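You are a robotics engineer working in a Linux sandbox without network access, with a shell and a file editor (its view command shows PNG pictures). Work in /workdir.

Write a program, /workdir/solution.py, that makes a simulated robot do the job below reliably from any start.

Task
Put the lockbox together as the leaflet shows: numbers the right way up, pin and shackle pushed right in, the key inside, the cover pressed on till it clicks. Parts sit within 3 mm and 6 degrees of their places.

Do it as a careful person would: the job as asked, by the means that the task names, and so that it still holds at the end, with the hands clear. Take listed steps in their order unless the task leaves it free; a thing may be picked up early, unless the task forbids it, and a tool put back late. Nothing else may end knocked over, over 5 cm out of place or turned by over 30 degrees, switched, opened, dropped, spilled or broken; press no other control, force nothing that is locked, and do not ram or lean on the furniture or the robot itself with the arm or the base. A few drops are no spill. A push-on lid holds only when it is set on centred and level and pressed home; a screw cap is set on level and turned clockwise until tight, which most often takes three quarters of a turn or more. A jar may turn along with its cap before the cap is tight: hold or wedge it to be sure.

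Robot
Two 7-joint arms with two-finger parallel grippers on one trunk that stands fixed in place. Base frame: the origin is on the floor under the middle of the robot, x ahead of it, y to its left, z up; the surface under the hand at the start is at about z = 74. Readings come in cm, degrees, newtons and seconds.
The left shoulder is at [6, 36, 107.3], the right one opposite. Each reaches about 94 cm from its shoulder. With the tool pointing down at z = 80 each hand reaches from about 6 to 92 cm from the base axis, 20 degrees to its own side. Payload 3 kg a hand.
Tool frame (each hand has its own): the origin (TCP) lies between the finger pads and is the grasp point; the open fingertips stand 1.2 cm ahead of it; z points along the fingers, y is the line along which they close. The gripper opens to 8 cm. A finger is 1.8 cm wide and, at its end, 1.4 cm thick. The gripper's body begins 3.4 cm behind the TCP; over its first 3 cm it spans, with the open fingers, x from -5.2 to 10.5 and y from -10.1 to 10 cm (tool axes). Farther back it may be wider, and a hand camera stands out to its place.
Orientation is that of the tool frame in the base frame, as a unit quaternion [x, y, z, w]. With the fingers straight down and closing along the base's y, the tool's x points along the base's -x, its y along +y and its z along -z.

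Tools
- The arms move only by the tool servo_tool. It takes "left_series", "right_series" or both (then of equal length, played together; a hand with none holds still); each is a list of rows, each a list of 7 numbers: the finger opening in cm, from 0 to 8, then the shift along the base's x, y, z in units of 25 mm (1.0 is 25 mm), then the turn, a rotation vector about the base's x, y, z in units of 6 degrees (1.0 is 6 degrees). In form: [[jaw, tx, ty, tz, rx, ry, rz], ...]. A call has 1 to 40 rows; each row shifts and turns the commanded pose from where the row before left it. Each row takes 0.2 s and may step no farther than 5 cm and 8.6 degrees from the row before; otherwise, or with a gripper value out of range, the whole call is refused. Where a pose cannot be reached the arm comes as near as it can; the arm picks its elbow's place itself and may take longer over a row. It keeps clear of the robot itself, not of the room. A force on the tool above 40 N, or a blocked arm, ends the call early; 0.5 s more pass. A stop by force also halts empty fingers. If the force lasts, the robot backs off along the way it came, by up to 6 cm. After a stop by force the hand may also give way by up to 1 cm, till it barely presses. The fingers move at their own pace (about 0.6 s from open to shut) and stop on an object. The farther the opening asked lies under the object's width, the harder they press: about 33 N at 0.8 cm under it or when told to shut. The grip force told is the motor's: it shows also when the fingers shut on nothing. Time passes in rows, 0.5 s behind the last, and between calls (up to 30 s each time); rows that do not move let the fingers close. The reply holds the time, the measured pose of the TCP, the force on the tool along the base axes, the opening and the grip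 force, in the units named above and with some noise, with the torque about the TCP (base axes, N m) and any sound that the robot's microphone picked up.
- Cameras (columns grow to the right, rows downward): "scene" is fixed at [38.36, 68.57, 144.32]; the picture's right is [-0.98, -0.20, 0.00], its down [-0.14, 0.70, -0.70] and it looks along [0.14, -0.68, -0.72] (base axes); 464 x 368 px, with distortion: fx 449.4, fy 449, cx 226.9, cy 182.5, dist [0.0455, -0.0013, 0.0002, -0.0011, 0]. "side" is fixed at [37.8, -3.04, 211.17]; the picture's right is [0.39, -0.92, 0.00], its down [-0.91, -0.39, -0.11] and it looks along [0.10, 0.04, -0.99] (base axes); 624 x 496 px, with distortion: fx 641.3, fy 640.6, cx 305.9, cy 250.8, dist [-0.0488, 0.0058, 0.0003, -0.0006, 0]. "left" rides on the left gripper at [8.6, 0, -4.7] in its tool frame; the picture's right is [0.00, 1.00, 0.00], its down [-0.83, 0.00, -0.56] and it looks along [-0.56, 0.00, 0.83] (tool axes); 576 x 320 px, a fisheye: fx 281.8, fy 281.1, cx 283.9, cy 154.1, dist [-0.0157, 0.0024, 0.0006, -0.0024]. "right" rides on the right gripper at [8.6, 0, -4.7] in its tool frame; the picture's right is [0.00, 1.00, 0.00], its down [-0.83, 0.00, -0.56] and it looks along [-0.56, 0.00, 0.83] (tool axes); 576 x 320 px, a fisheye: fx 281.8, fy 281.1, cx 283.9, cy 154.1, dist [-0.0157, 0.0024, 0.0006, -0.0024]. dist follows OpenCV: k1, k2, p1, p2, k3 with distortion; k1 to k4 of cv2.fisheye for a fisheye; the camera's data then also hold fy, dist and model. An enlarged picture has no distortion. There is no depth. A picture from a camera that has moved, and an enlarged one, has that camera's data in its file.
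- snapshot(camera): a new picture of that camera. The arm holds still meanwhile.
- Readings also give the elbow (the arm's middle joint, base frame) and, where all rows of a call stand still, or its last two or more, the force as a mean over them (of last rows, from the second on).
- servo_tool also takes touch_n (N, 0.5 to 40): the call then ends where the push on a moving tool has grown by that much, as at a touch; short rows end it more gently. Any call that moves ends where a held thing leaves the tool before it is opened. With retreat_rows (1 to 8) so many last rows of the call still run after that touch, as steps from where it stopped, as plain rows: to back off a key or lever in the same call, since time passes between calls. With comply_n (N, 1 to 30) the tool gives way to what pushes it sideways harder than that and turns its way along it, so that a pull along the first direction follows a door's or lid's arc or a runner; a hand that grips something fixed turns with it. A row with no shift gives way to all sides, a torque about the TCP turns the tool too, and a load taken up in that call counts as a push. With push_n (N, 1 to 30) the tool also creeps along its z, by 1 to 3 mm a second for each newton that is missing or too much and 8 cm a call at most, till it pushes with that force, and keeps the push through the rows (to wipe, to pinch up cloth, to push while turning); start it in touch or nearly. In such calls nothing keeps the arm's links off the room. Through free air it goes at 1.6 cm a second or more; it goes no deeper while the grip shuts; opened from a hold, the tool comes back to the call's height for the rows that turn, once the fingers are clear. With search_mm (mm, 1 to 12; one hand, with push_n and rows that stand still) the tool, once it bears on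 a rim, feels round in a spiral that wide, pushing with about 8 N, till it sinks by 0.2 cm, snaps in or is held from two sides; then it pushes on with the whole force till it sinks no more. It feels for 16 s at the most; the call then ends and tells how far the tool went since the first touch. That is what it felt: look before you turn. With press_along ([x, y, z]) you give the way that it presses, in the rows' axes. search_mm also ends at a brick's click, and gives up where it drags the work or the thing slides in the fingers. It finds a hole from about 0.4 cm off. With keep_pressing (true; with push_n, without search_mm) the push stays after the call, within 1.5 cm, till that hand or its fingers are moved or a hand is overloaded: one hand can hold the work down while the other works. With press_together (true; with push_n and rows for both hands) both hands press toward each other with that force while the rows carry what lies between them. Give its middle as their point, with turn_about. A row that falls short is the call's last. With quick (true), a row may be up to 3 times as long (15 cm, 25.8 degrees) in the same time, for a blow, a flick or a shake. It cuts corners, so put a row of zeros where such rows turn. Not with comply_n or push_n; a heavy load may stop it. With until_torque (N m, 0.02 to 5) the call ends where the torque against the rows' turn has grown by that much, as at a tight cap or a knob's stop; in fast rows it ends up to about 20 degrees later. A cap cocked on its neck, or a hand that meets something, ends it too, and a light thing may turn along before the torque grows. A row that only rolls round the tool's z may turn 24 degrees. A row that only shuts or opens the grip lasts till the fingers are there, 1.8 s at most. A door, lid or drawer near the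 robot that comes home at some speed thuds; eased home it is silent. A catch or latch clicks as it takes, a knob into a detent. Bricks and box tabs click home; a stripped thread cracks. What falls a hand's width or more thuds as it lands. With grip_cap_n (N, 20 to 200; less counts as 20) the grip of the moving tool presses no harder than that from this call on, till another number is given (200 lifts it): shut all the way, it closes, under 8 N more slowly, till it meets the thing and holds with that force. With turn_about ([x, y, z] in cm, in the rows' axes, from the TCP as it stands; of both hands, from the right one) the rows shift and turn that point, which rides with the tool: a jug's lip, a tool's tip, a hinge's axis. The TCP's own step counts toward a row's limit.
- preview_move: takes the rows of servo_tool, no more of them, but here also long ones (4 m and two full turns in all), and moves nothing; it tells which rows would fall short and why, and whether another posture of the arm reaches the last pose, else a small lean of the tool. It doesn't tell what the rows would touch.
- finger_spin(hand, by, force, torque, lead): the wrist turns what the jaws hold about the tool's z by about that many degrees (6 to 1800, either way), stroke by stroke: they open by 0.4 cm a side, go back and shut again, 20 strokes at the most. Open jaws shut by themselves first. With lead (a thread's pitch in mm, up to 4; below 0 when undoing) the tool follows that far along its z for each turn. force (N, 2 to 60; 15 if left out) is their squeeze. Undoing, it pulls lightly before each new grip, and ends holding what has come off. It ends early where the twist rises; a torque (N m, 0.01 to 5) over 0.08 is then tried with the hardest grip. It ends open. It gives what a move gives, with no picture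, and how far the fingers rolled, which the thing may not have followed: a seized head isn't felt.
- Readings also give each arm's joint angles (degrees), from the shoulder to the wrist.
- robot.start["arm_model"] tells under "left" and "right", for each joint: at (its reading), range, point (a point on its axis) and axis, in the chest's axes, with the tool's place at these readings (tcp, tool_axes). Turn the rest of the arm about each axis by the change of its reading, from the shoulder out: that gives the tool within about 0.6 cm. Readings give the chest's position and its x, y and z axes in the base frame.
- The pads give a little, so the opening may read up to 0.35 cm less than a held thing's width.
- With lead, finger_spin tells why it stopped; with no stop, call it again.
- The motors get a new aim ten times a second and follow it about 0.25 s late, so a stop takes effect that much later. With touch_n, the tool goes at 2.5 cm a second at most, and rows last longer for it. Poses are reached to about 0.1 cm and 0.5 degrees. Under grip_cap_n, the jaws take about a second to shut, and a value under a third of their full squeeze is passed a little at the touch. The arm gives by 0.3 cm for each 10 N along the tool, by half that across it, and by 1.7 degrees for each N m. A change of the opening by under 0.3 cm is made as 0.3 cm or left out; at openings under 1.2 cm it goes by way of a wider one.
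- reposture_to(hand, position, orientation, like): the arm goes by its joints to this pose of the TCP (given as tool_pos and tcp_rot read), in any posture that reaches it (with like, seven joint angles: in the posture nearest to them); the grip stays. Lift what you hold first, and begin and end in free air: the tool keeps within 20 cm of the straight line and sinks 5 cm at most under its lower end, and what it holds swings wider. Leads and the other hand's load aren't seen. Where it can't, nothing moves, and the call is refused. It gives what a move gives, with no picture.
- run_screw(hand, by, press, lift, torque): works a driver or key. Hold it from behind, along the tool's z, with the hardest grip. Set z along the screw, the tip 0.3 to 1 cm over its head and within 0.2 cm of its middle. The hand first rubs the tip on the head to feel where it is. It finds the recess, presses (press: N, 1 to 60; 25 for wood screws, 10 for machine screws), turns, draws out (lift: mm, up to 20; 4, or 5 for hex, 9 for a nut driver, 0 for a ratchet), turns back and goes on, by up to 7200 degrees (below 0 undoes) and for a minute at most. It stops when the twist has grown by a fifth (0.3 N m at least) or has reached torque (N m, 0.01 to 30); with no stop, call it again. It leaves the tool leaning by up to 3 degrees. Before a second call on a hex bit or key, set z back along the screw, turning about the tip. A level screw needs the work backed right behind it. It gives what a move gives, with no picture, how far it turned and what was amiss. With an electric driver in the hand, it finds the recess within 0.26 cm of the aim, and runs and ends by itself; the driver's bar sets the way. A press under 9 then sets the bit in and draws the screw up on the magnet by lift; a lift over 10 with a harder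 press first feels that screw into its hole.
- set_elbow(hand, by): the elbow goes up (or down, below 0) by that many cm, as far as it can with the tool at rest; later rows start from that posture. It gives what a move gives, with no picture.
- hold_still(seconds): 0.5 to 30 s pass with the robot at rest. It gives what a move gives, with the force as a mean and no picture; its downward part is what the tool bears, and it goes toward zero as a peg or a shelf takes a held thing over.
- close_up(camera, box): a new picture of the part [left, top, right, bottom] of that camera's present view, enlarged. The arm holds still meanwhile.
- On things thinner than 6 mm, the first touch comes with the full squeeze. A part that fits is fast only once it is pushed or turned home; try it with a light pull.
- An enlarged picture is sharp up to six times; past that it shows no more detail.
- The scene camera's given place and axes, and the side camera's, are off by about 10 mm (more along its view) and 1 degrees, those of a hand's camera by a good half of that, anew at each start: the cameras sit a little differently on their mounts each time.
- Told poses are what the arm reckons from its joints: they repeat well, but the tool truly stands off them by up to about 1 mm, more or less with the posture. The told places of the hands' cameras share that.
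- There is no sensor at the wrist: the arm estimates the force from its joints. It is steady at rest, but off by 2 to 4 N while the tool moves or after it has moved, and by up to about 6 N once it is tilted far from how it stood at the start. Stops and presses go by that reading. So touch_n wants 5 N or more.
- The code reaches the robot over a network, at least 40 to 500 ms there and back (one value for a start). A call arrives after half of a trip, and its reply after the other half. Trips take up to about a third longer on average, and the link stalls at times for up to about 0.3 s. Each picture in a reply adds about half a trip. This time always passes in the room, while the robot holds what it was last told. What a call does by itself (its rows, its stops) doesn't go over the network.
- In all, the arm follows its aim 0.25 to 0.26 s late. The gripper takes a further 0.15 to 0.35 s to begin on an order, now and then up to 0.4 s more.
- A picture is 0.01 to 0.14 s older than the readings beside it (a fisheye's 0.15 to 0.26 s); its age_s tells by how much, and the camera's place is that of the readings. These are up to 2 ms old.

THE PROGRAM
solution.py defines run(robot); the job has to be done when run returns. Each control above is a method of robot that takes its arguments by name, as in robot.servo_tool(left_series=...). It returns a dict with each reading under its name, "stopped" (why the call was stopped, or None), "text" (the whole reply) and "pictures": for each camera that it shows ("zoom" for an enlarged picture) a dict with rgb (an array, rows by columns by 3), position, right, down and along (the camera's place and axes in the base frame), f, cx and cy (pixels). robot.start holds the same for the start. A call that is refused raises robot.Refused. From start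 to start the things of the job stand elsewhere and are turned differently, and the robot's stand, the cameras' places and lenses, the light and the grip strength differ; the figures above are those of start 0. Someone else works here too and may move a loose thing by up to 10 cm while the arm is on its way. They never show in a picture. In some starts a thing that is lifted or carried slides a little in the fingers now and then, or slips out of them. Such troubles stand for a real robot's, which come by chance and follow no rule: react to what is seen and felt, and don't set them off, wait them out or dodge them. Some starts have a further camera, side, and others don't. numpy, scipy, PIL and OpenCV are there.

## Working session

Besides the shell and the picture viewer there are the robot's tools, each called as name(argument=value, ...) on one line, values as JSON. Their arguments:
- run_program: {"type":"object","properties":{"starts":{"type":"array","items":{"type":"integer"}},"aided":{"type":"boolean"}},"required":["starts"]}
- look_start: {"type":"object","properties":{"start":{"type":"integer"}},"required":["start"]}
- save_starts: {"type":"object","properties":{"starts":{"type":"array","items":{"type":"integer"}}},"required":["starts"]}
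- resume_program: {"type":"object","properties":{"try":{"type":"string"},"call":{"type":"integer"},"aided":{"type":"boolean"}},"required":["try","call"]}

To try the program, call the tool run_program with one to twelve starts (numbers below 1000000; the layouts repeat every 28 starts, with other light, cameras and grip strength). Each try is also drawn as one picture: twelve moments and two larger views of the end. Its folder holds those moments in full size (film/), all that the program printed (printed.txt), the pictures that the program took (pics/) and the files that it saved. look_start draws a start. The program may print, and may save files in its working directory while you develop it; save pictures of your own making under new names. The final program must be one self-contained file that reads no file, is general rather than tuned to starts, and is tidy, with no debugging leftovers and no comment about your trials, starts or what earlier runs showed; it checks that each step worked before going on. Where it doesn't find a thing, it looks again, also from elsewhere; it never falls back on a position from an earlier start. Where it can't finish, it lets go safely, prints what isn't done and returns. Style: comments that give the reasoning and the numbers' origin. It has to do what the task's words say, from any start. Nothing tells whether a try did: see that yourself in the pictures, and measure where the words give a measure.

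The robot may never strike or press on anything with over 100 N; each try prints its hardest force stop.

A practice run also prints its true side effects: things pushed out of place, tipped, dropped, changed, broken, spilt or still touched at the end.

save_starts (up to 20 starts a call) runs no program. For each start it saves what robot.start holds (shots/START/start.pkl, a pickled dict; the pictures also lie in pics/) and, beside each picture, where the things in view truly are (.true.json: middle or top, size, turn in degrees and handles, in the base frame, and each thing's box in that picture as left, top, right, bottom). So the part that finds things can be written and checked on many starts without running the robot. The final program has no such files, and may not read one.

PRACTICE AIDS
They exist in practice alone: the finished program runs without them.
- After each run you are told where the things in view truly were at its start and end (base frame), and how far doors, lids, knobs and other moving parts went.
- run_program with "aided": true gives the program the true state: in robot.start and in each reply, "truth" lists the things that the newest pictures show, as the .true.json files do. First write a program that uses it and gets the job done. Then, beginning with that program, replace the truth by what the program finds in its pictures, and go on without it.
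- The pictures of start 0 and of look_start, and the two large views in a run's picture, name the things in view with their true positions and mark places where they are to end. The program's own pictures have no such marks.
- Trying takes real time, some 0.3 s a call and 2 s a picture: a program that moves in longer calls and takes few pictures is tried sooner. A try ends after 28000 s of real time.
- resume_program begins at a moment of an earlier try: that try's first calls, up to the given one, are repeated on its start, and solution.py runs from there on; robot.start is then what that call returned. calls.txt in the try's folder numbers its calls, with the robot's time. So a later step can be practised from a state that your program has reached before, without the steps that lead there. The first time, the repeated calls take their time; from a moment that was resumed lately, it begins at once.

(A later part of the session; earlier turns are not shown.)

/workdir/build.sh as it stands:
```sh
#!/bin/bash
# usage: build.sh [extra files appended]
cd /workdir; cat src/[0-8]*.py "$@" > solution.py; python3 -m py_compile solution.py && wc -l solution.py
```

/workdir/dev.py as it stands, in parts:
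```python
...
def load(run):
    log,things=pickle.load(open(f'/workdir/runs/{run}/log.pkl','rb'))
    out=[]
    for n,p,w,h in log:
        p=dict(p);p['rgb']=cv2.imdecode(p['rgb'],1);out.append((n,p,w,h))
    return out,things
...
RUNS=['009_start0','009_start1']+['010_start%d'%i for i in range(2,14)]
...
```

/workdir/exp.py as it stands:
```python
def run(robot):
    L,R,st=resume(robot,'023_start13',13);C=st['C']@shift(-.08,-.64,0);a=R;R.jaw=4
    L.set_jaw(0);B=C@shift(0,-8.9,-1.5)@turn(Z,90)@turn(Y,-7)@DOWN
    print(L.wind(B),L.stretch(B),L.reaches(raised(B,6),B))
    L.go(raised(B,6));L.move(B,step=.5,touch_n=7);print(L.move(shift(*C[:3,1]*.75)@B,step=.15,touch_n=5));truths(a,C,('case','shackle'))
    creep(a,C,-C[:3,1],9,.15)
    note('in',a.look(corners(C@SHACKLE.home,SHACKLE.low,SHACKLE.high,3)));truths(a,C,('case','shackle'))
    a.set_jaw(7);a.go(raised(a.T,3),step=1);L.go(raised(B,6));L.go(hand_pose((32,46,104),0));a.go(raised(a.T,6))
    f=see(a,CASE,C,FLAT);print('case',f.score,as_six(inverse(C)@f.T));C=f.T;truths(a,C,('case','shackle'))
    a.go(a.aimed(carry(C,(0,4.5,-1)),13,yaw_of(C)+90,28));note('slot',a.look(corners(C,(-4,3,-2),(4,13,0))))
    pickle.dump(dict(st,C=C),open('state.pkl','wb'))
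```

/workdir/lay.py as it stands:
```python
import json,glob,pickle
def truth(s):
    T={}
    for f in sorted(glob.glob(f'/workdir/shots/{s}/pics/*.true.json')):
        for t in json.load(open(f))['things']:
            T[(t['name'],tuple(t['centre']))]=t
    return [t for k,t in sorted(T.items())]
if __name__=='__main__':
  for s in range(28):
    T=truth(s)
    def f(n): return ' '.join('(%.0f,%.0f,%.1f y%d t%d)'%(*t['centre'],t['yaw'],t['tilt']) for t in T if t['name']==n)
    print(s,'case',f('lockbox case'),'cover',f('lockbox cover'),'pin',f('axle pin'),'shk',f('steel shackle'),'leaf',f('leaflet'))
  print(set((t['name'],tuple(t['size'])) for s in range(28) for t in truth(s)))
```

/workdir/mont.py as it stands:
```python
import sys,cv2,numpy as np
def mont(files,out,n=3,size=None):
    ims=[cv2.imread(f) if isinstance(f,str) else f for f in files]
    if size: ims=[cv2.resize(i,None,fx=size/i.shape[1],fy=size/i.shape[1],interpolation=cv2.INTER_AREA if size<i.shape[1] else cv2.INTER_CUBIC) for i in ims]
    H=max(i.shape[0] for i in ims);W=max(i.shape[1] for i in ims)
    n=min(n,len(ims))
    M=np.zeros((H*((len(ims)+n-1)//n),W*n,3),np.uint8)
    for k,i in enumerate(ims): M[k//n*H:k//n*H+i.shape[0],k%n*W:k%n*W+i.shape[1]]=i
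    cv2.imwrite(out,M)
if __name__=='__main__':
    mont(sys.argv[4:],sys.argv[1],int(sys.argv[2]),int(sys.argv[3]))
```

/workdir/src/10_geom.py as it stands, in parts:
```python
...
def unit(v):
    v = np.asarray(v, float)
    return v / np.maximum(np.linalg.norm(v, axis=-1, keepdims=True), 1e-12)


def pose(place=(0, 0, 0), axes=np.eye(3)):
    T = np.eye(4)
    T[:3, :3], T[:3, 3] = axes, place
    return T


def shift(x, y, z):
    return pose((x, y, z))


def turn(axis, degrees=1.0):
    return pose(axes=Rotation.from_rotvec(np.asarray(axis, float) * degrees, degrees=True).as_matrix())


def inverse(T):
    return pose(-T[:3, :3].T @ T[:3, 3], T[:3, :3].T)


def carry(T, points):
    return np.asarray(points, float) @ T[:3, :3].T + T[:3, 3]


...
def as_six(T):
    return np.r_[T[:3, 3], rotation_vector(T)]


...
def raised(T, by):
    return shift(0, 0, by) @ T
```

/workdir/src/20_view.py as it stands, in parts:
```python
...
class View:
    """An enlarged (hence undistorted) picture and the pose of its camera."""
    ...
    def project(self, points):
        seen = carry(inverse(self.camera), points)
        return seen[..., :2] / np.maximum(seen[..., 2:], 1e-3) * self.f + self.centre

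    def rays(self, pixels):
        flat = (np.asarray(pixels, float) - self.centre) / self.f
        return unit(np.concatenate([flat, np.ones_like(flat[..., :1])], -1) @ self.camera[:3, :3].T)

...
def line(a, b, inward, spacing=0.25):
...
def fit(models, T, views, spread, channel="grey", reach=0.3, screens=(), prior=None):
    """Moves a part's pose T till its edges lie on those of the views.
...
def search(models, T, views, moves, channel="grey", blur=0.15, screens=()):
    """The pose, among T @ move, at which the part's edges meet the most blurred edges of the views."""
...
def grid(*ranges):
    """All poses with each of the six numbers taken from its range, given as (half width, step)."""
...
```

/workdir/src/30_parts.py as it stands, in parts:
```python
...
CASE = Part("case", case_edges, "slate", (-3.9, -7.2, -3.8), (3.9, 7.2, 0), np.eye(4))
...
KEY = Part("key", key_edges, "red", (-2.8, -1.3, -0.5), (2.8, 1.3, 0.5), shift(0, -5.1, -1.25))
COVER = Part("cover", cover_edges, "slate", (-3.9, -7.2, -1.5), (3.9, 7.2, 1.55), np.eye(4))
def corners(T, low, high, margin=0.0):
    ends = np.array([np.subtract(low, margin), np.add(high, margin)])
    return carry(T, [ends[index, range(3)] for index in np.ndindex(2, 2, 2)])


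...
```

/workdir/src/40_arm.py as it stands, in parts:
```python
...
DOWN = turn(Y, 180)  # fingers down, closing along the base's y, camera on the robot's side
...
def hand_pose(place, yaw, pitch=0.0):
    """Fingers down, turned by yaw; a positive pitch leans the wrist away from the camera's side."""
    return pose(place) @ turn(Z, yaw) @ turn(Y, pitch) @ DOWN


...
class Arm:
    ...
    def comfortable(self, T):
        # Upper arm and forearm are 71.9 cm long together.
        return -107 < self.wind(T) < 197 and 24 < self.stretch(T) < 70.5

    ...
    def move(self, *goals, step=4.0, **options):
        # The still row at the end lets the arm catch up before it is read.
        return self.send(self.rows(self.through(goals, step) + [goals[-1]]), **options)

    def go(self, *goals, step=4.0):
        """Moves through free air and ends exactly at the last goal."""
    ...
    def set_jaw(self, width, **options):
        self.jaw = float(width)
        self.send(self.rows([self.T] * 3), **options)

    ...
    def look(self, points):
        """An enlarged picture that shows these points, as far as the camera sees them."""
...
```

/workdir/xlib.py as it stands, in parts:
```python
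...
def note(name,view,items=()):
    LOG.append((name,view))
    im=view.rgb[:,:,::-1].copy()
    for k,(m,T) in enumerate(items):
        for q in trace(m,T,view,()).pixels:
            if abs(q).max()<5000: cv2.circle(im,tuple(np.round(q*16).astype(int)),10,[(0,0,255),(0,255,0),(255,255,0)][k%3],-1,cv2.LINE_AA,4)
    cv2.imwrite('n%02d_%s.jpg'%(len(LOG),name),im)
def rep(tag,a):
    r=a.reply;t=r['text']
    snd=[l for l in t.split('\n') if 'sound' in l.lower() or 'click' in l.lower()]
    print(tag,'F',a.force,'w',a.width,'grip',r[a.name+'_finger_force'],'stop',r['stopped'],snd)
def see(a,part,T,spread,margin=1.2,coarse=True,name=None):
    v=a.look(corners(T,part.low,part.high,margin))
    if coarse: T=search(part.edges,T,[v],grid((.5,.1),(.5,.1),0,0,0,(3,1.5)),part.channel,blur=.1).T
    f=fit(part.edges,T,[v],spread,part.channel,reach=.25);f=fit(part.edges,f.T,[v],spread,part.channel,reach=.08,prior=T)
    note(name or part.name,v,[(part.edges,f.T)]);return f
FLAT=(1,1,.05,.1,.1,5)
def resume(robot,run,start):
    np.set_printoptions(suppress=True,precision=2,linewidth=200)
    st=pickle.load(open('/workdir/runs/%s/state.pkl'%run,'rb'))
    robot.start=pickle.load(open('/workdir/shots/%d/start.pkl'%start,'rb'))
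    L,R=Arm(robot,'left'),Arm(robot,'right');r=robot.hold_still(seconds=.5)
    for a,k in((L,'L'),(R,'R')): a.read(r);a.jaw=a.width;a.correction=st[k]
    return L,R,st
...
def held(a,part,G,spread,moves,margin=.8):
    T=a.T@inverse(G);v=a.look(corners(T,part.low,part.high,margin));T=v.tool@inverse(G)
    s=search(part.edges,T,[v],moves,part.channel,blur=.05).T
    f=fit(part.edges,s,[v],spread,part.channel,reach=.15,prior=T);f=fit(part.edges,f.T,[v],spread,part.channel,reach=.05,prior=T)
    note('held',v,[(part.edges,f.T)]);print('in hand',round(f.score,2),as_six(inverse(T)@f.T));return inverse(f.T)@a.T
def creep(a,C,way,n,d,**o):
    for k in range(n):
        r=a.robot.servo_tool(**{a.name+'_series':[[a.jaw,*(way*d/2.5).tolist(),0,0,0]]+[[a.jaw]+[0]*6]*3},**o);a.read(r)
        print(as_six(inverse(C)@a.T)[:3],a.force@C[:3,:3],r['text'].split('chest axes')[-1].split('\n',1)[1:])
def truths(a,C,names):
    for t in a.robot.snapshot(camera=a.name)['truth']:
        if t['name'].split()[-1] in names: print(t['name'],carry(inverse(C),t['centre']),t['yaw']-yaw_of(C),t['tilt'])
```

View /workdir/v/m.png

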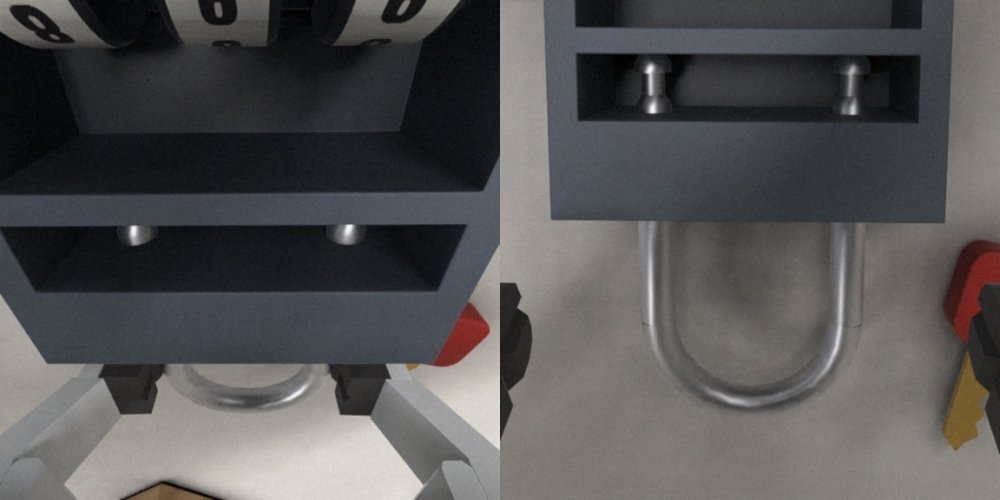

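```bash
cd /workdir; cp exp.py exp_e.py; grep -l -i "cover" runs/00[3-8]*/solution.py; grep -n -i "cover" runs/005_start13/solution.py | head -5; tail -25 runs/005_start13/solution.py | cut -c1-220; cat d6.py | head -40 | cut -c1-220
```

```text
runs/004_start0/solution.py
runs/005_start13/solution.py
54:    c=T['lockbox cover']; C=np.array(c['centre']); y=c['yaw']
58:        b.zoom('left',100,'cover%d'%k); k+=1
    for yaw,pitch in [(0,34),(0,0),(0,-20),(90,0),(90,-20),(-90,0),(-90,-20),(45,10),(-45,10),(150,0)]:
        b.aim('right',C+[0,0,.5],24 if pitch>=0 else 26,yaw,pitch)
        b.zoom('right',100,'case%d'%k)
        b.zoom('right',48,'caseZ%d'%k); k+=1
    b.aim('right',C+[0,0,.5],30,75,0)
    b.move('right',[50,-30,100],DOWN)
    c=T['lockbox cover']; C=np.array(c['centre']); y=c['yaw']
    k=0
    for yaw,pitch in [(0,34),(0,0),(-90,-10),(70,-10)]:
        b.aim('left',C,24,yaw,pitch)
        b.zoom('left',100,'cover%d'%k); k+=1
    H=C+rz(y)@[0,-2.7,0]
    R=rz(y+180)@DOWN
    b.move('left',[H[0],H[1],84],R,jaw=4)
    b.move('left',[H[0],H[1],78.2],R,jaw=4,step=1)
    b.move('left',jaw=0)
    print(b.last['text'])
    b.move('left',[H[0],H[1],95],step=1)
    print(robot.hold_still(seconds=1)['text'])
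    b.zoom('left',150,'held')
    b.move('left',[55,10,110],rz(0)@rx(-60)@DOWN)
    tgt=b.p['left']+b.R['left']@[0,0,2]
    for k,(yaw,pitch,d) in enumerate([(90,-30,36),(60,-45,36),(120,-40,36)]):
        b.aim('right',tgt,d,yaw,pitch)
        b.zoom('right',80,'under%d'%k)
from dev import *
import dev
def ln(a,b,i,n=14):
    a,b=np.array(a,float),np.array(b,float);sh=np.linspace(.12,.88,n)[:,None];return Edges(a+sh*(b-a),unit(b-a)+0*sh,np.array(i,float)+0*sh)
CHANNELS['warm']=(1.3,0,-.3)
def cover(d):
    k0,k1,e0,e1,y0,y1,t0,t1=d;th=.35
    def m(eye):
        E=[box_outline((-3.89,-7.2,0),(3.89,7.2,th),eye)]
        for c in(-1.8,0,1.8):
            x0,x1=c-.76,c+.76;w0,w1=-1.34,1.73
            E+=[line((x0,w0,th*(eye[0]<x0)),(x0,w1,th*(eye[0]<x0)),-X),line((x1,w0,th*(eye[0]>x1)),(x1,w1,th*(eye[0]>x1)),X),line((x0,w1,th*(eye[1]>w1)),(x1,w1,th*(eye[1]>w1)),Y)]
        E+=[ln((k0,y0,th),(k0,y1,th),-X,8),ln((e0,y0,th),(e0,y1,th),-X,8),ln((e0,y0,th),(e1,y0,th),-Y,10),ln((e0,y1,th),(e1,y1,th),Y,10),ln((t0,y0,th),(t0,y0+.45,th),-X,4),ln((t1,y0,th),(t1,y0+.45,th),X,4)]
        return join(*E)
    return m
d=[-2.1,-1.85,-.96,-.04,-5.78,-4.6,.44,.68];S=[];ims=[]
for g in groups('lockbox cover'):
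    s=search(cover(d),g[0],g[1],grid((.6,.3),(.6,.3),(.6,.3),(24,3),(24,3),(6,3)),'warm',blur=.3)
    s=search(cover(d),s.T,g[1],grid((.3,.15),(.45,.15),(.3,.15),(3,1.5),(3,1.5),(2,1)),'warm',blur=.12)
    f=fit(cover(d),s.T,g[1],(1,1,1,9,9,9),'warm',reach=.25)
    fs=[fit(cover(d),f.T,[v],(1,1,1,9,9,9),'warm',reach=.15) for v in g[1]]
    print(g[3],round(f.score,2),as_six(inverse(g[0])@f.T),g[2]['tilt'],np.round([k.score for k in fs],2),np.round([gap(k.T,f.T) for k in fs],2).ravel())
    S+=[[k.T,[v]] for k,v in zip(fs,g[1])]
d=dimfit(lambda d,v:cover(d),d,S,(1,1,1,1,1,1),'warm',reaches=(4,3,3,3))
mont([crop(draw(S[i][1][0],[(cover(d),S[i][0])]),S[i][1][0],S[i][0],8.5) for i in(9,10,15,16,30,31,39,40)],'v/a.png',4)
```

```bash
cd /workdir; cat > exp.py <<'E'
def run(robot):
    L,R,st=resume(robot,'026_start13',13);C=st['C'];a=R
    K=pose((49.9,.3,74.5))@turn(Z,-60)
    a.set_jaw(4.5);H=C@KEY.home
    G=[g for g in(shift(-1.56,0,1.15)@turn(Z,y)@DOWN for y in(0,180)) if a.comfortable(K@g) and a.comfortable(H@g)][0]
    a.go(raised(K@G,8));f=see(a,KEY,K,FLAT);K=f.T;print('key',f.score,as_six(K))
    a.go(raised(K@G,2));a.go(K@G,step=.7);a.set_jaw(1.5);rep('grip',a);a.go(raised(K@G,8),step=2);a.go(raised(H@G,7),step=2.5)
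    G2=held(a,KEY,G,(.3,.1,.2,1,5,2),grid((.4,.05),(.1,.05),0,0,0,(1,.5)),margin=1.5)
    f=see(a,CASE,C,FLAT);print('case',f.score,as_six(inverse(C)@f.T));C=f.T;H=C@KEY.home
    a.go(raised(H@G2,2.5));s=a.move(raised(H@G2,1.2),step=.2,touch_n=5);print(as_six(inverse(H)@a.T@inverse(G2)),s and s[:20]);a.set_jaw(3);a.go(raised(H@G,9),step=1.5)
    f=see(a,KEY,H,FLAT);print('key',f.score,as_six(inverse(H)@f.T));truths(a,C,('case','key'))
    a.go(hand_pose((32,-46,104),0))
    a=L;a.set_jaw(4)
    V=pose((53,20,76.4))@turn(Z,-108);G=shift(0,-2.67,1.75)@DOWN
    vs=[]
    for y in(0,):
        a.go(raised(V@G,12));vs.append(a.look(corners(V,COVER.low,COVER.high,1.5)))
    s=search(COVER.edges,V,vs,grid((.6,.3),(.6,.3),(.6,.3),(24,3),(24,3),(6,3)),'slate',blur=.3)
    s=search(COVER.edges,s.T,vs,grid((.3,.15),(.45,.15),(.3,.15),(3,1.5),(3,1.5),(2,1)),'slate',blur=.12)
    f=fit(COVER.edges,s.T,vs,(1,1,1,9,9,9),'slate',reach=.25);print('cover',f.score,as_six(inverse(V)@f.T));V=f.T;note('cover',vs[0],[(COVER.edges,V)])
    a.go(V@shift(0,0,3)@G);a.move(V@G,step=.5,touch_n=6);a.set_jaw(0);rep('grip',a);a.go(V@shift(0,0,3)@G,step=1);a.go(raised(V@G,10),step=2)
    a.go(raised(C@G,10),step=2.5)
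    G2=held(a,COVER,G,(.3,.1,.3,3,5,2),grid((.3,.1),(.1,.05),(.2,.1),(2,1),(2,1),(1,.5)),margin=.5)
    v=a.look(corners(C,CASE.low,CASE.high,1));sc=[(a.T@inverse(G2),COVER.low,(3.9,7.2,.35))]
    s=search(CASE.edges,C,[v],grid((.5,.1),(.5,.1),0,0,0,(3,1.5)),'slate',blur=.1,screens=sc).T
    f=fit(CASE.edges,s,[v],FLAT,'slate',reach=.15,screens=sc);print('case',f.score,as_six(inverse(C)@f.T));C=f.T;note('case',v,[(CASE.edges,C)])
    a.go(raised(C@G2,2),step=1.5);truths(a,C,('case','cover'));note('above',a.look(corners(C,CASE.low,CASE.high,1)))
    pickle.dump(dict(st,C=C,G2=G2),open('state.pkl','wb'))
    print('aim',as_six(inverse(C)@a.T)[:3])
    creep(a,C,-Z,14,.2)
    truths(a,C,('case','cover'));note('on',a.look(corners(C,CASE.low,CASE.high,1)))
E
./build.sh xlib.py exp.py
```

```text
664 solution.py
```

resume_program(try="026_start13", call=290, aided=true)

```text
start 13: the program ran to its end; ended at 482 s after 70 calls; force stops 0; side effects: lockbox cover is still touched; picture: runs/027_start13/film.png
truly, at the start (base frame, cm): lockbox case middle [68.3, -3.0, 75.9], turned -90.0 degrees; number wheel middle [58.7, -12.7, 75.5], turned 133.0 degrees; number wheel middle [57.0, -2.3, 75.5], turned 152.0 degrees; number wheel middle [56.2, -7.4, 75.5], turned 60.0 degrees; axle pin middle [53.6, -36.8, 74.5], turned -8.0 degrees; steel shackle middle [77.2, -21.5, 76.2], turned -75.0 degrees; door key middle [49.9, 0.3, 74.5], turned -60.0 degrees; lockbox cover middle [53.0, 20.0, 76.5], turned -108.0 degrees; cover rest block middle [53.0, 20.0, 75.2], turned -108.0 degrees; wheel holder middle [56.0, -25.0, 74.8], turned -90.0 degrees; shackle block middle [76.0, -21.8, 74.9], turned -75.0 degrees; leaflet middle [94.2, 0.5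, 87.3], turned -92.0 degrees
truly, at the end (base frame, cm): lockbox case middle [37.3, 4.2, 75.9], turned -135.0 degrees; number wheel middle [38.7, 5.3, 76.8], turned -135.0 degrees; number wheel middle [37.5, 4.1, 76.8], turned -135.0 degrees; number wheel middle [36.2, 2.7, 76.8], turned -135.0 degrees; axle pin middle [36.9, 3.4, 76.9], turned -135.0 degrees; steel shackle middle [43.3, -1.7, 76.0], turned -135.0 degrees; door key middle [34.0, 7.8, 76.5], turned -135.0 degrees; lockbox cover middle [37.3, 4.2, 77.9], turned -135.0 degrees; cover rest block middle [53.0, 20.0, 75.2], turned -108.0 degrees; wheel holder middle [56.0, -25.0, 74.8], turned -90.0 degrees
key 0.5681818181818182 [ 49.76   0.37  74.5    0.    -0.   -60.18]
grip F [ 2.7 -0.3 -0.7] w 2.48 grip 27.7 stop None []
in hand 0.86 [-0.02  0.   -0.33 -0.12  1.89 -0.25]
case 0.9004524886877828 [-0.19  0.19  0.05  0.01 -0.05  0.04]
[ 0.01  0.03  1.23  0.03 -0.08 -0.21] None
key 0.4318181818181818 [-0.17  0.22 -0.    0.    0.   -0.01]
lockbox case [ 0.06  0.01 -1.85] -0.1335615987163692 0
door key [-0.09 -4.94 -1.25] -0.1335615987163692 0
cover 0.9556962025316456 [ 0.02 -0.12 -0.   -0.57  0.2   0.02]
grip F [ 1.4  1.9 -0.2] w 1.26 grip 27.9 stop None []
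in hand 0.79 [-0.06  0.02  0.02  0.35 -0.07  0.14]
case 0.9645390070921985 [ 0.13 -0.14  0.04  0.   -0.02 -0.06]
lockbox case [-0.07  0.15 -1.89] -0.07463616615146407 0
lockbox cover [0.08 0.15 2.11] -0.07463616615146407 0
aim [ 0.16 -2.63  3.77]
[ 0.13 -2.63  3.59] [-1.13  0.14 -0.9 ] []
[ 0.12 -2.64  3.34] [-0.49  1.2   1.7 ] []
[ 0.14 -2.66  3.16] [-2.47 -1.62  2.5 ] []
[ 0.12 -2.65  2.95] [-1.55  0.28  0.7 ] []
[ 0.08 -2.67  2.76] [-0.42  0.99  0.8 ] []
[ 0.08 -2.67  2.57] [-1.7  -0.28 -0.1 ] []
[ 0.1  -2.7   2.35] [-1.48  0.07  1.6 ] []
[ 0.12 -2.7   2.16] [-1.7  -0.42  0.7 ] []
[ 0.07 -2.67  1.95] [-2.12  0.43  1.  ] []
[ 0.08 -2.65  1.9 ] [-2.33 -1.48  4.9 ] []
[ 0.06 -2.61  1.89] [-1.68 -0.85  8.3 ] []
[ 0.05 -2.58  1.87] [-2.17 -3.6  13.8 ] []
[ 0.05 -2.62  1.76] [-5.35 -4.38 18.11] ['heard: snap']
[ 0.05 -2.62  1.76] [-4.78 -4.38 23.71] []
lockbox case [ 0.    0.08 -1.89] -0.07463616615146407 0
lockbox cover [0.01 0.08 0.11] -0.07463616615146407 0
```

```bash
cd /workdir; python3 mont.py v/m.png 5 280 runs/027_start13/n*.jpg; tail -1 runs/027_start13/calls.txt
```

```text
360 481.7 s close_up
```

View /workdir/v/m.png

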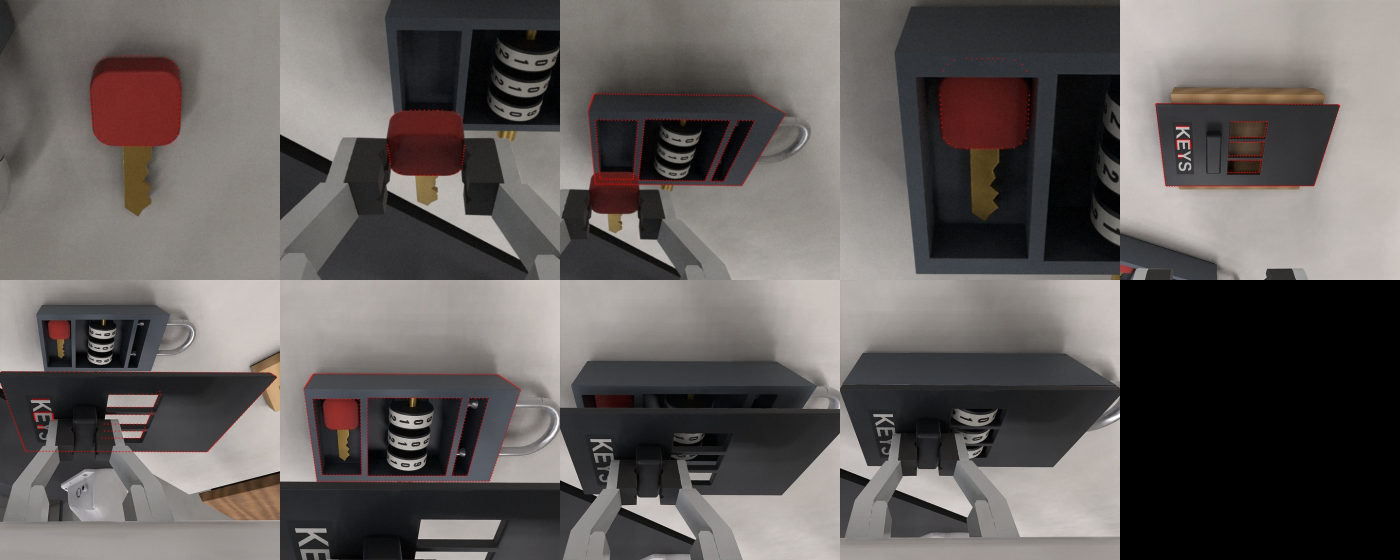

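```bash
cd /workdir; cp exp.py exp_f.py; cat > exp.py <<'E'
def run(robot):
    L,R,st=resume(robot,'027_start13',13);C=st['C'];a=L;a.jaw=0
    creep(a,C,-Z,2,.2);print({k:v for k,v in a.reply.items() if not k.startswith(('left','right','text','pict','truth'))})
    print('pull');creep(a,C,Z,2,.5);creep(a,C,Z,6,.15);truths(a,C,('case','cover'));creep(a,C,-Z,3,.2)
    a.set_jaw(3);a.go(raised(a.T,3),step=1);a.set_jaw(0)
    for y in(4.5,-5.2):
        a.go(C@shift(0,y,4.5)@DOWN);a.go(C@shift(0,y,1.7)@DOWN,step=1);print('press',y);creep(a,C,-Z,4,.3);a.go(C@shift(0,y,4.5)@DOWN,step=1)
    truths(a,C,('case','cover'))
E
./build.sh xlib.py exp.py
```

```text
641 solution.py
```

resume_program(try="027_start13", call=360, aided=true)

```text
start 13: the program ran to its end; ended at 541 s after 44 calls; force stops 1, the hardest at 41 N; side effects: none; picture: runs/028_start13/film.png
truly, at the start (base frame, cm): lockbox case middle [68.3, -3.0, 75.9], turned -90.0 degrees; number wheel middle [58.7, -12.7, 75.5], turned 133.0 degrees; number wheel middle [57.0, -2.3, 75.5], turned 152.0 degrees; number wheel middle [56.2, -7.4, 75.5], turned 60.0 degrees; axle pin middle [53.6, -36.8, 74.5], turned -8.0 degrees; steel shackle middle [77.2, -21.5, 76.2], turned -75.0 degrees; door key middle [49.9, 0.3, 74.5], turned -60.0 degrees; lockbox cover middle [53.0, 20.0, 76.5], turned -108.0 degrees; cover rest block middle [53.0, 20.0, 75.2], turned -108.0 degrees; wheel holder middle [56.0, -25.0, 74.8], turned -90.0 degrees; shackle block middle [76.0, -21.8, 74.9], turned -75.0 degrees; leaflet middle [94.2, 0.5, 87.3], turned -92.0 degrees
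truly, at the end (base frame, cm): lockbox case middle [37.1, 4.5, 75.9], turned -135.0 degrees; number wheel middle [38.5, 5.6, 76.8], turned -135.0 degrees; number wheel middle [37.3, 4.3, 76.8], turned -135.0 degrees; number wheel middle [35.9, 3.0, 76.8], turned -135.0 degrees; axle pin middle [36.7, 3.7, 76.9], turned -135.0 degrees; steel shackle middle [43.1, -1.5, 76.0], turned -135.0 degrees; door key middle [33.6, 8.0, 76.5], turned -139.0 degrees; lockbox cover middle [37.1, 4.5, 77.9], turned -135.0 degrees; cover rest block middle [53.0, 20.0, 75.2], turned -108.0 degrees; wheel holder middle [56.0, -25.0, 74.8], turned -90.0 degrees
[ 0.03 -2.66  2.25] [-4.02 -6.57  9.11] ['stops so far: 1, the hardest at 41 N']
[ 0.03 -2.66  2.25] [-3.38 -8.2  15.2 ] ['stops so far: 1, the hardest at 41 N']
{'stopped': None, 'clock': 485.6, 'chest position': [-0.02, 0.02, 107.29], 'chest axes': [[1.0, 0.0, 0.0003], [0.0, 1.0, -0.0001], [-0.0003, 0.0001, 1.0]], 'stops so far': '1, the hardest at 41 N'}
pull
[ 0.03 -2.66  2.25] [-3.47 -0.91 -1.49] ['stops so far: 1, the hardest at 41 N']
[ 0.03 -2.68  2.62] [-2.41  0.99 -6.5 ] ['stops so far: 1, the hardest at 41 N']
[-0.03 -2.56  2.74] [-1.   -0.42 -7.5 ] ['stops so far: 1, the hardest at 41 N']
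[-0.02 -2.6   2.86] [-2.07 -3.18 -7.8 ] ['stops so far: 1, the hardest at 41 N']
[-0.03 -2.6   3.  ] [-0.79 -1.06 -8.7 ] ['stops so far: 1, the hardest at 41 N']
[ 0.01 -2.6   3.14] [-1.78  0.78 -8.7 ] ['stops so far: 1, the hardest at 41 N']
[ 0.01 -2.64  3.29] [-1.28  0.71 -7.3 ] ['stops so far: 1, the hardest at 41 N']
[ 0.01 -2.6   3.48] [-2.63  0.36 -7.4 ] ['stops so far: 1, the hardest at 41 N']
lockbox case [-0.07 -0.27 -0.99] -0.07463616615146407 7
lockbox cover [-0.06  0.01  1.01] -0.07463616615146407 7
[ 0.01 -2.67  3.42] [-1.14 -1.84 -4.5 ] ['stops so far: 1, the hardest at 41 N']
[ 0.03 -2.62  3.19] [-1.64 -3.46 -4.1 ] ['stops so far: 1, the hardest at 41 N']
[ 0.03 -2.67  3.03] [-2.2  -1.48 -3.1 ] ['stops so far: 1, the hardest at 41 N']
press 4.5
[0.03 4.59 1.65] [-0.06 -4.31  9.4 ] ['stops so far: 1, the hardest at 41 N']
[0.03 4.59 1.65] [ 0.51 -6.72 17.7 ] ['stops so far: 1, the hardest at 41 N']
[0.02 4.59 1.65] [ 1.52 -6.01 25.4 ] ['stops so far: 1, the hardest at 41 N']
[0.02 4.59 1.65] [ 2.02 -8.35 34.2 ] ['stops so far: 1, the hardest at 41 N']
press -5.2
[ 0.06 -5.2   1.66] [-0.91  0.21  7.6 ] ['stops so far: 1, the hardest at 41 N']
[ 0.06 -5.2   1.66] [-0.12 -1.84 17.7 ] ['stops so far: 1, the hardest at 41 N']
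[ 0.06 -5.2   1.66] [ 0.46 -3.96 28.3 ] ['stops so far: 1, the hardest at 41 N']
[ 0.06 -5.18  1.65] [ 1.11 -6.01 38.5 ] ['stops so far: 1, the hardest at 41 N']
lockbox case [-0.07 -0.27 -1.89] -0.07463616615146407 0
lockbox cover [-0.06 -0.27  0.11] -0.07463616615146407 0
```

```bash
cd /workdir; cat > s1.py <<'E'
from dev import *
cal=pickle.load(open('v/cal.pkl','rb'))
def survey(r):
    log,th=load(r);return [View(p,cal[r,h]) for n,p,w,h in log if n=='survey'],th
if __name__=='__main__':
  ims=[]
  for r in RUNS[:8]:
    vs,th=survey(r)
    xs=np.arange(105,15,-.25);ys=np.arange(55,-55,-.25);P=np.stack(np.broadcast_arrays(xs[:,None],ys[None],75.),-1)
    out=np.zeros(P.shape,np.uint8);best=np.full(P.shape[:2],1e9)
    for v in vs:
        px=v.project(P).astype(np.float32);im=cv2.remap(v.rgb,px[...,0],px[...,1],cv2.INTER_LINEAR)
        d=np.linalg.norm(P-v.eye,axis=-1);ok=((px>0)&(px<575)).all(-1)&(d<best);out[ok]=im[ok];best[ok]=d[ok]
    ims.append(out[:,:,::-1])
  print(len(vs),vs[0].f,[v.eye for v in vs])
  mont(ims,'v/m.png',4)
E
python3 s1.py
```

```text
12 391.6 [array([ 33.816,  29.786, 111.852]), array([ 35.808,  29.878, 111.927]), array([ 57.806,  29.827, 111.972]), array([ 33.916,  -0.194, 111.922]), array([ 35.789,  -0.132, 111.968]), array([ 57.796,  -0.153, 111.881]), array([ 34.279, -29.81 , 111.64 ]), array([ 35.804, -29.92 , 111.534]), array([ 57.973, -29.69 , 111.514]), array([ 34.308,  -1.811, 111.57 ]), array([ 35.93 ,  -1.8  , 111.585]), array([ 57.934,  -1.809, 111.515])]
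```

View /workdir/v/m.png

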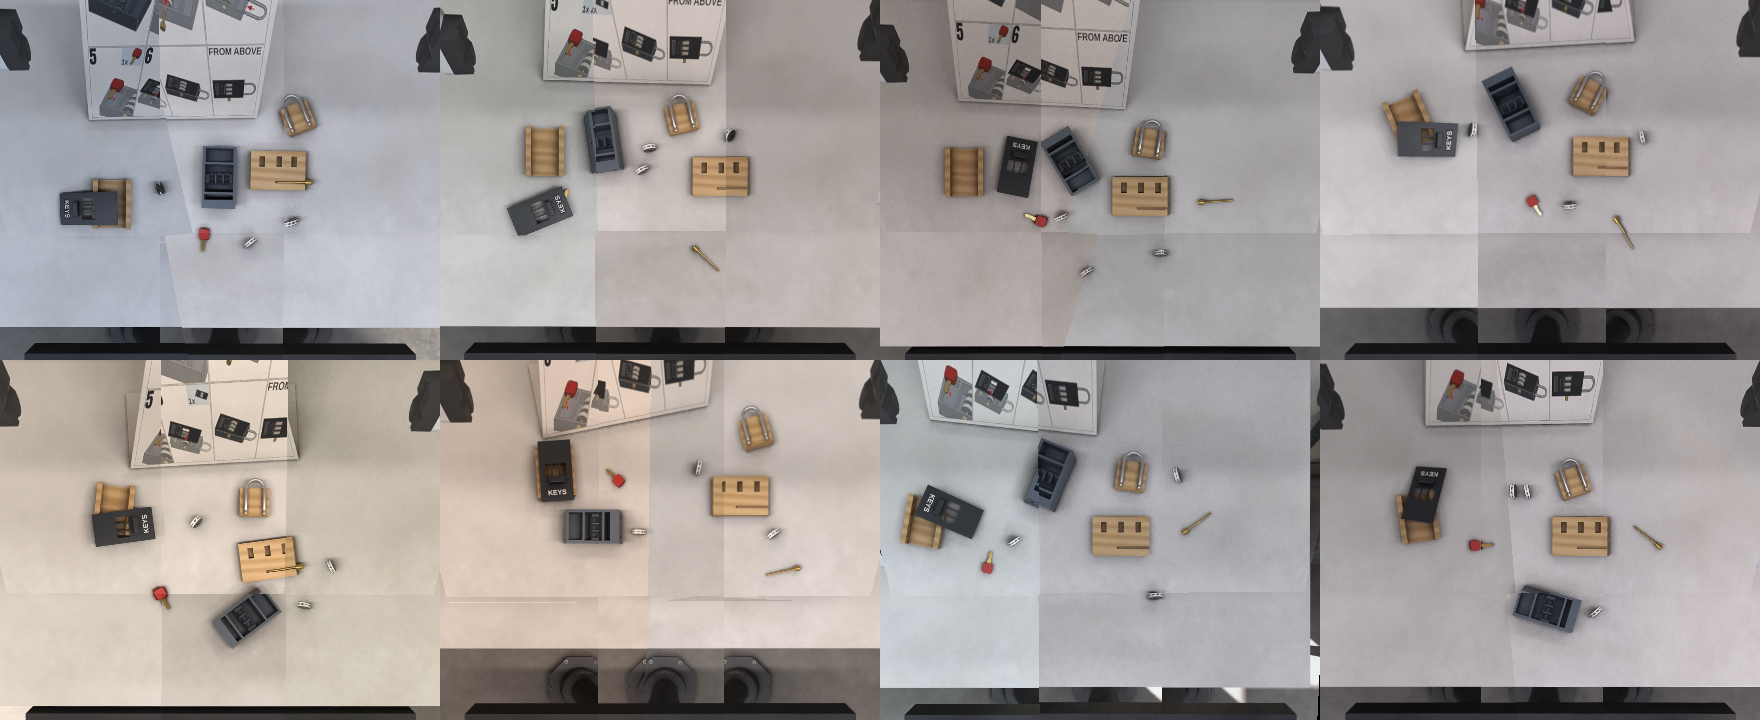

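```bash
cd /workdir; cat > s2.py <<'E'
from s1 import *
import time
ims=[]
for r in RUNS:
    vs,th=survey(r);far=[vs[2],vs[5],vs[8]]
    t0=time.time();sift=cv2.SIFT_create(contrastThreshold=.02)
    F=[sift.detectAndCompute(cv2.cvtColor(v.rgb,cv2.COLOR_RGB2GRAY),None) for v in far];pts=[]
    for i,j in((0,1),(1,2),(0,2)):
        ra=far[i].rays([k.pt for k in F[i][0]]);rb=far[j].rays([k.pt for k in F[j][0]]);base=far[j].eye-far[i].eye
        na=unit(np.cross(base,ra));ok=(abs(na@rb.T)<.015).astype(np.uint8)
        for m in cv2.BFMatcher().knnMatch(F[i][1],F[j][1],2,mask=ok):
            if len(m)==2 and m[0].distance<.75*m[1].distance:
                a,b=ra[m[0].queryIdx],rb[m[0].trainIdx];s=np.linalg.lstsq(np.c_[a,-b],base,rcond=None)[0]
                if s.min()>10: pts.append(far[i].eye+a*s[0])
    pts=np.array(pts);L=[t for t in th if t['name']=='leaflet'][0];q=carry(inverse(tru(L,74)),pts)
    k=(q[:,2]>2)&(q[:,2]<28)&(abs(q[:,0])<25)&(abs(q[:,1])<13);q=q[k]
    w=np.ones(len(q))
    for _ in range(10):
        c=np.polyfit(q[:,2],q[:,1],1,w=w);w=1/(1+((np.polyval(c,q[:,2])-q[:,1])/.4)**2)
    g=q[w>.4]
    print(r,L['centre'],L['yaw'],len(pts),(pts[:,2]>79).sum(),len(q),len(g),c,'x',g[:,0].min().round(1),g[:,0].max().round(1),'z',g[:,2].min().round(1),g[:,2].max().round(1),round(time.time()-t0,1))
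vs,th=survey(RUNS[5]);v2,_=survey(RUNS[4])
mont([v.rgb[:,:,::-1] for v in (vs[2],vs[5],vs[8],vs[4],v2[2],v2[5],v2[8],v2[4])],'v/m.png',4)
E
python3 s2.py; python3 mont.py v/m.png 1 1500 v/m.png
```

```text
009_start0 [85.3, 12.0, 87.3] -89.0 150 43 46 38 [  0.599 -10.161] x -11.5 20.8 z 2.7 16.0 0.2
009_start1 [94.5, 8.2, 87.3] -91.0 127 17 13 5 [ 0.255 -8.35 ] x 14.0 20.5 z 4.5 13.2 0.1
010_start2 [88.7, 14.2, 87.3] -93.0 335 71 44 21 [ 0.568 -9.842] x -10.4 19.8 z 2.8 16.2 0.2
010_start3 [103.8, -1.9, 87.3] -87.0 154 26 30 26 [ 0.477 -9.261] x -16.2 17.3 z 4.2 8.1 0.2
010_start4 [89.1, 2.1, 87.3] -87.0 164 41 49 20 [-0.27  -5.102] x -14.2 8.8 z 4.8 22.5 0.2
010_start5 [99.5, 10.5, 87.3] -79.0 183 13 5 3 [  0.185 -12.899] x -11.2 10.8 z 2.6 12.7 0.2
010_start6 [98.3, 20.9, 87.3] -96.0 138 19 12 9 [  0.583 -10.327] x -0.1 18.7 z 6.4 11.7 0.2
010_start7 [98.9, 8.0, 87.3] -89.0 121 28 17 11 [ 0.588 -9.929] x -13.5 21.3 z 2.7 10.7 0.2
010_start8 [95.6, 6.4, 87.3] -84.0 149 18 20 8 [-0.404 -4.559] x -12.8 23.4 z 3.3 19.1 0.2
010_start9 [96.7, 2.7, 87.3] -80.0 191 39 35 9 [ 0.232 -6.352] x -21.5 2.9 z 4.1 15.4 0.2
010_start10 [93.1, -5.6, 87.3] -84.0 198 31 40 21 [ 0.569 -9.891] x -15.6 10.2 z 3.0 12.5 0.2
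010_start11 [98.8, 2.6, 87.3] -90.0 144 30 20 17 [ 0.543 -9.822] x -14.8 17.8 z 2.9 10.2 0.2
010_start12 [100.1, 7.9, 87.3] -102.0 95 10 13 11 [ 0.566 -9.862] x -6.5 19.4 z 2.8 12.1 0.2
010_start13 [94.2, 0.5, 87.3] -92.0 89 11 7 7 [  0.589 -10.096] x -5.1 11.6 z 3.3 11.5 0.1
```

View /workdir/v/m.png

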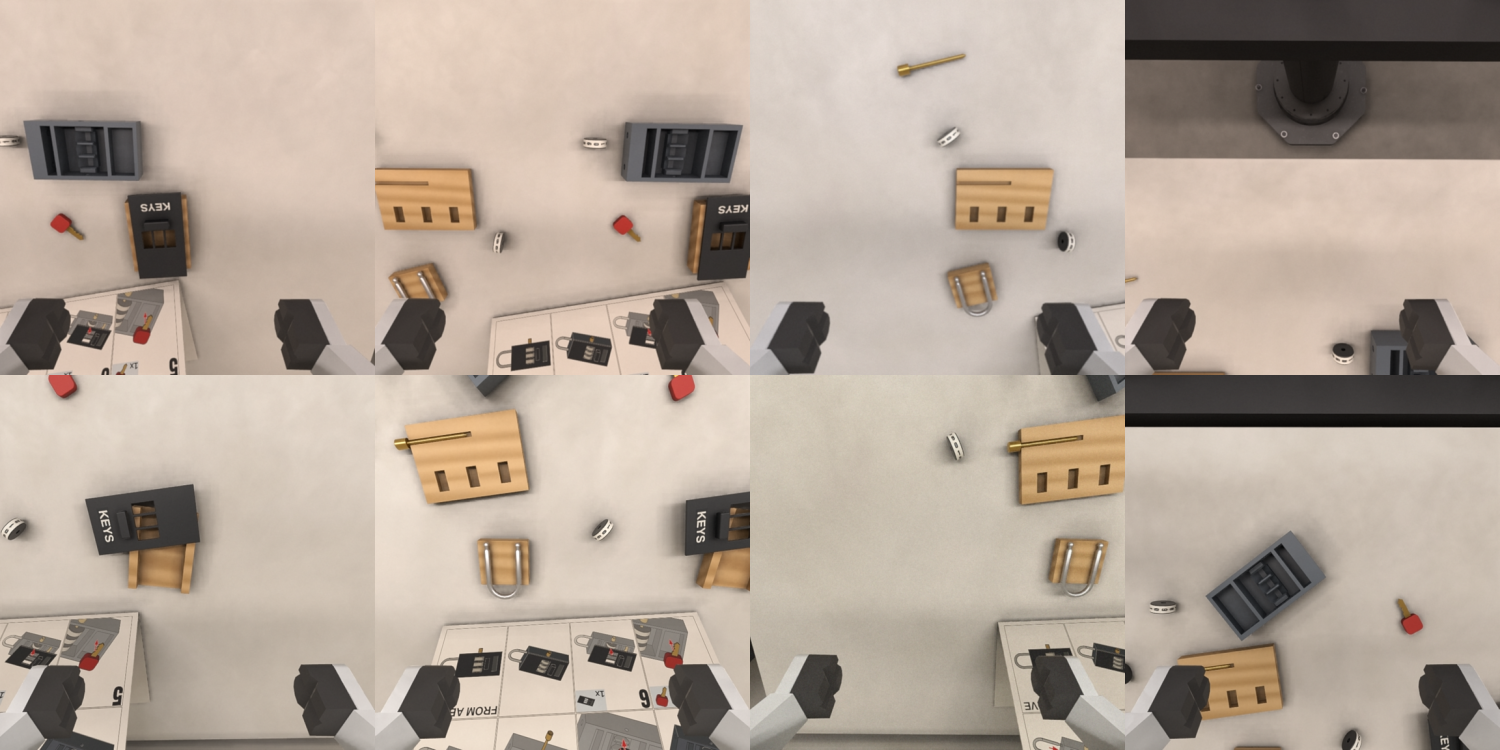

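```bash
cd /workdir; cat > s2.py <<'E'
from s1 import *
ims=[]
for r,k in ((RUNS[0],3),(RUNS[5],3),(RUNS[9],9),(RUNS[12],3)):
    vs,th=survey(r);L=[t for t in th if t['name']=='leaflet'][0]
    F=tru(L,74)@shift(0,-10,0)@turn(X,60);v=vs[k]
    u=np.arange(-25,25,.125);w=np.arange(35,-5,-.125);P=carry(F,np.stack(np.broadcast_arrays(u[None],w[:,None],0.),-1))
    px=v.project(P).astype(np.float32);im=cv2.remap(v.rgb,px[...,0],px[...,1],cv2.INTER_LINEAR)[:,:,::-1].copy()
    for a in range(-20,21,5): cv2.line(im,(int((a+25)*8),312),(int((a+25)*8),319),(0,0,255))
    for a in range(0,31,5): cv2.line(im,(0,int((35-a)*8)),(8,int((35-a)*8)),(0,0,255))
    ims.append(im)
ims+=[cv2.resize(vs[k].rgb[:,:,::-1],(320,320),interpolation=cv2.INTER_AREA) for k in(3,9)]
mont(ims,'v/m.png',3)
E
python3 s2.py
```

```text
(no output)
```

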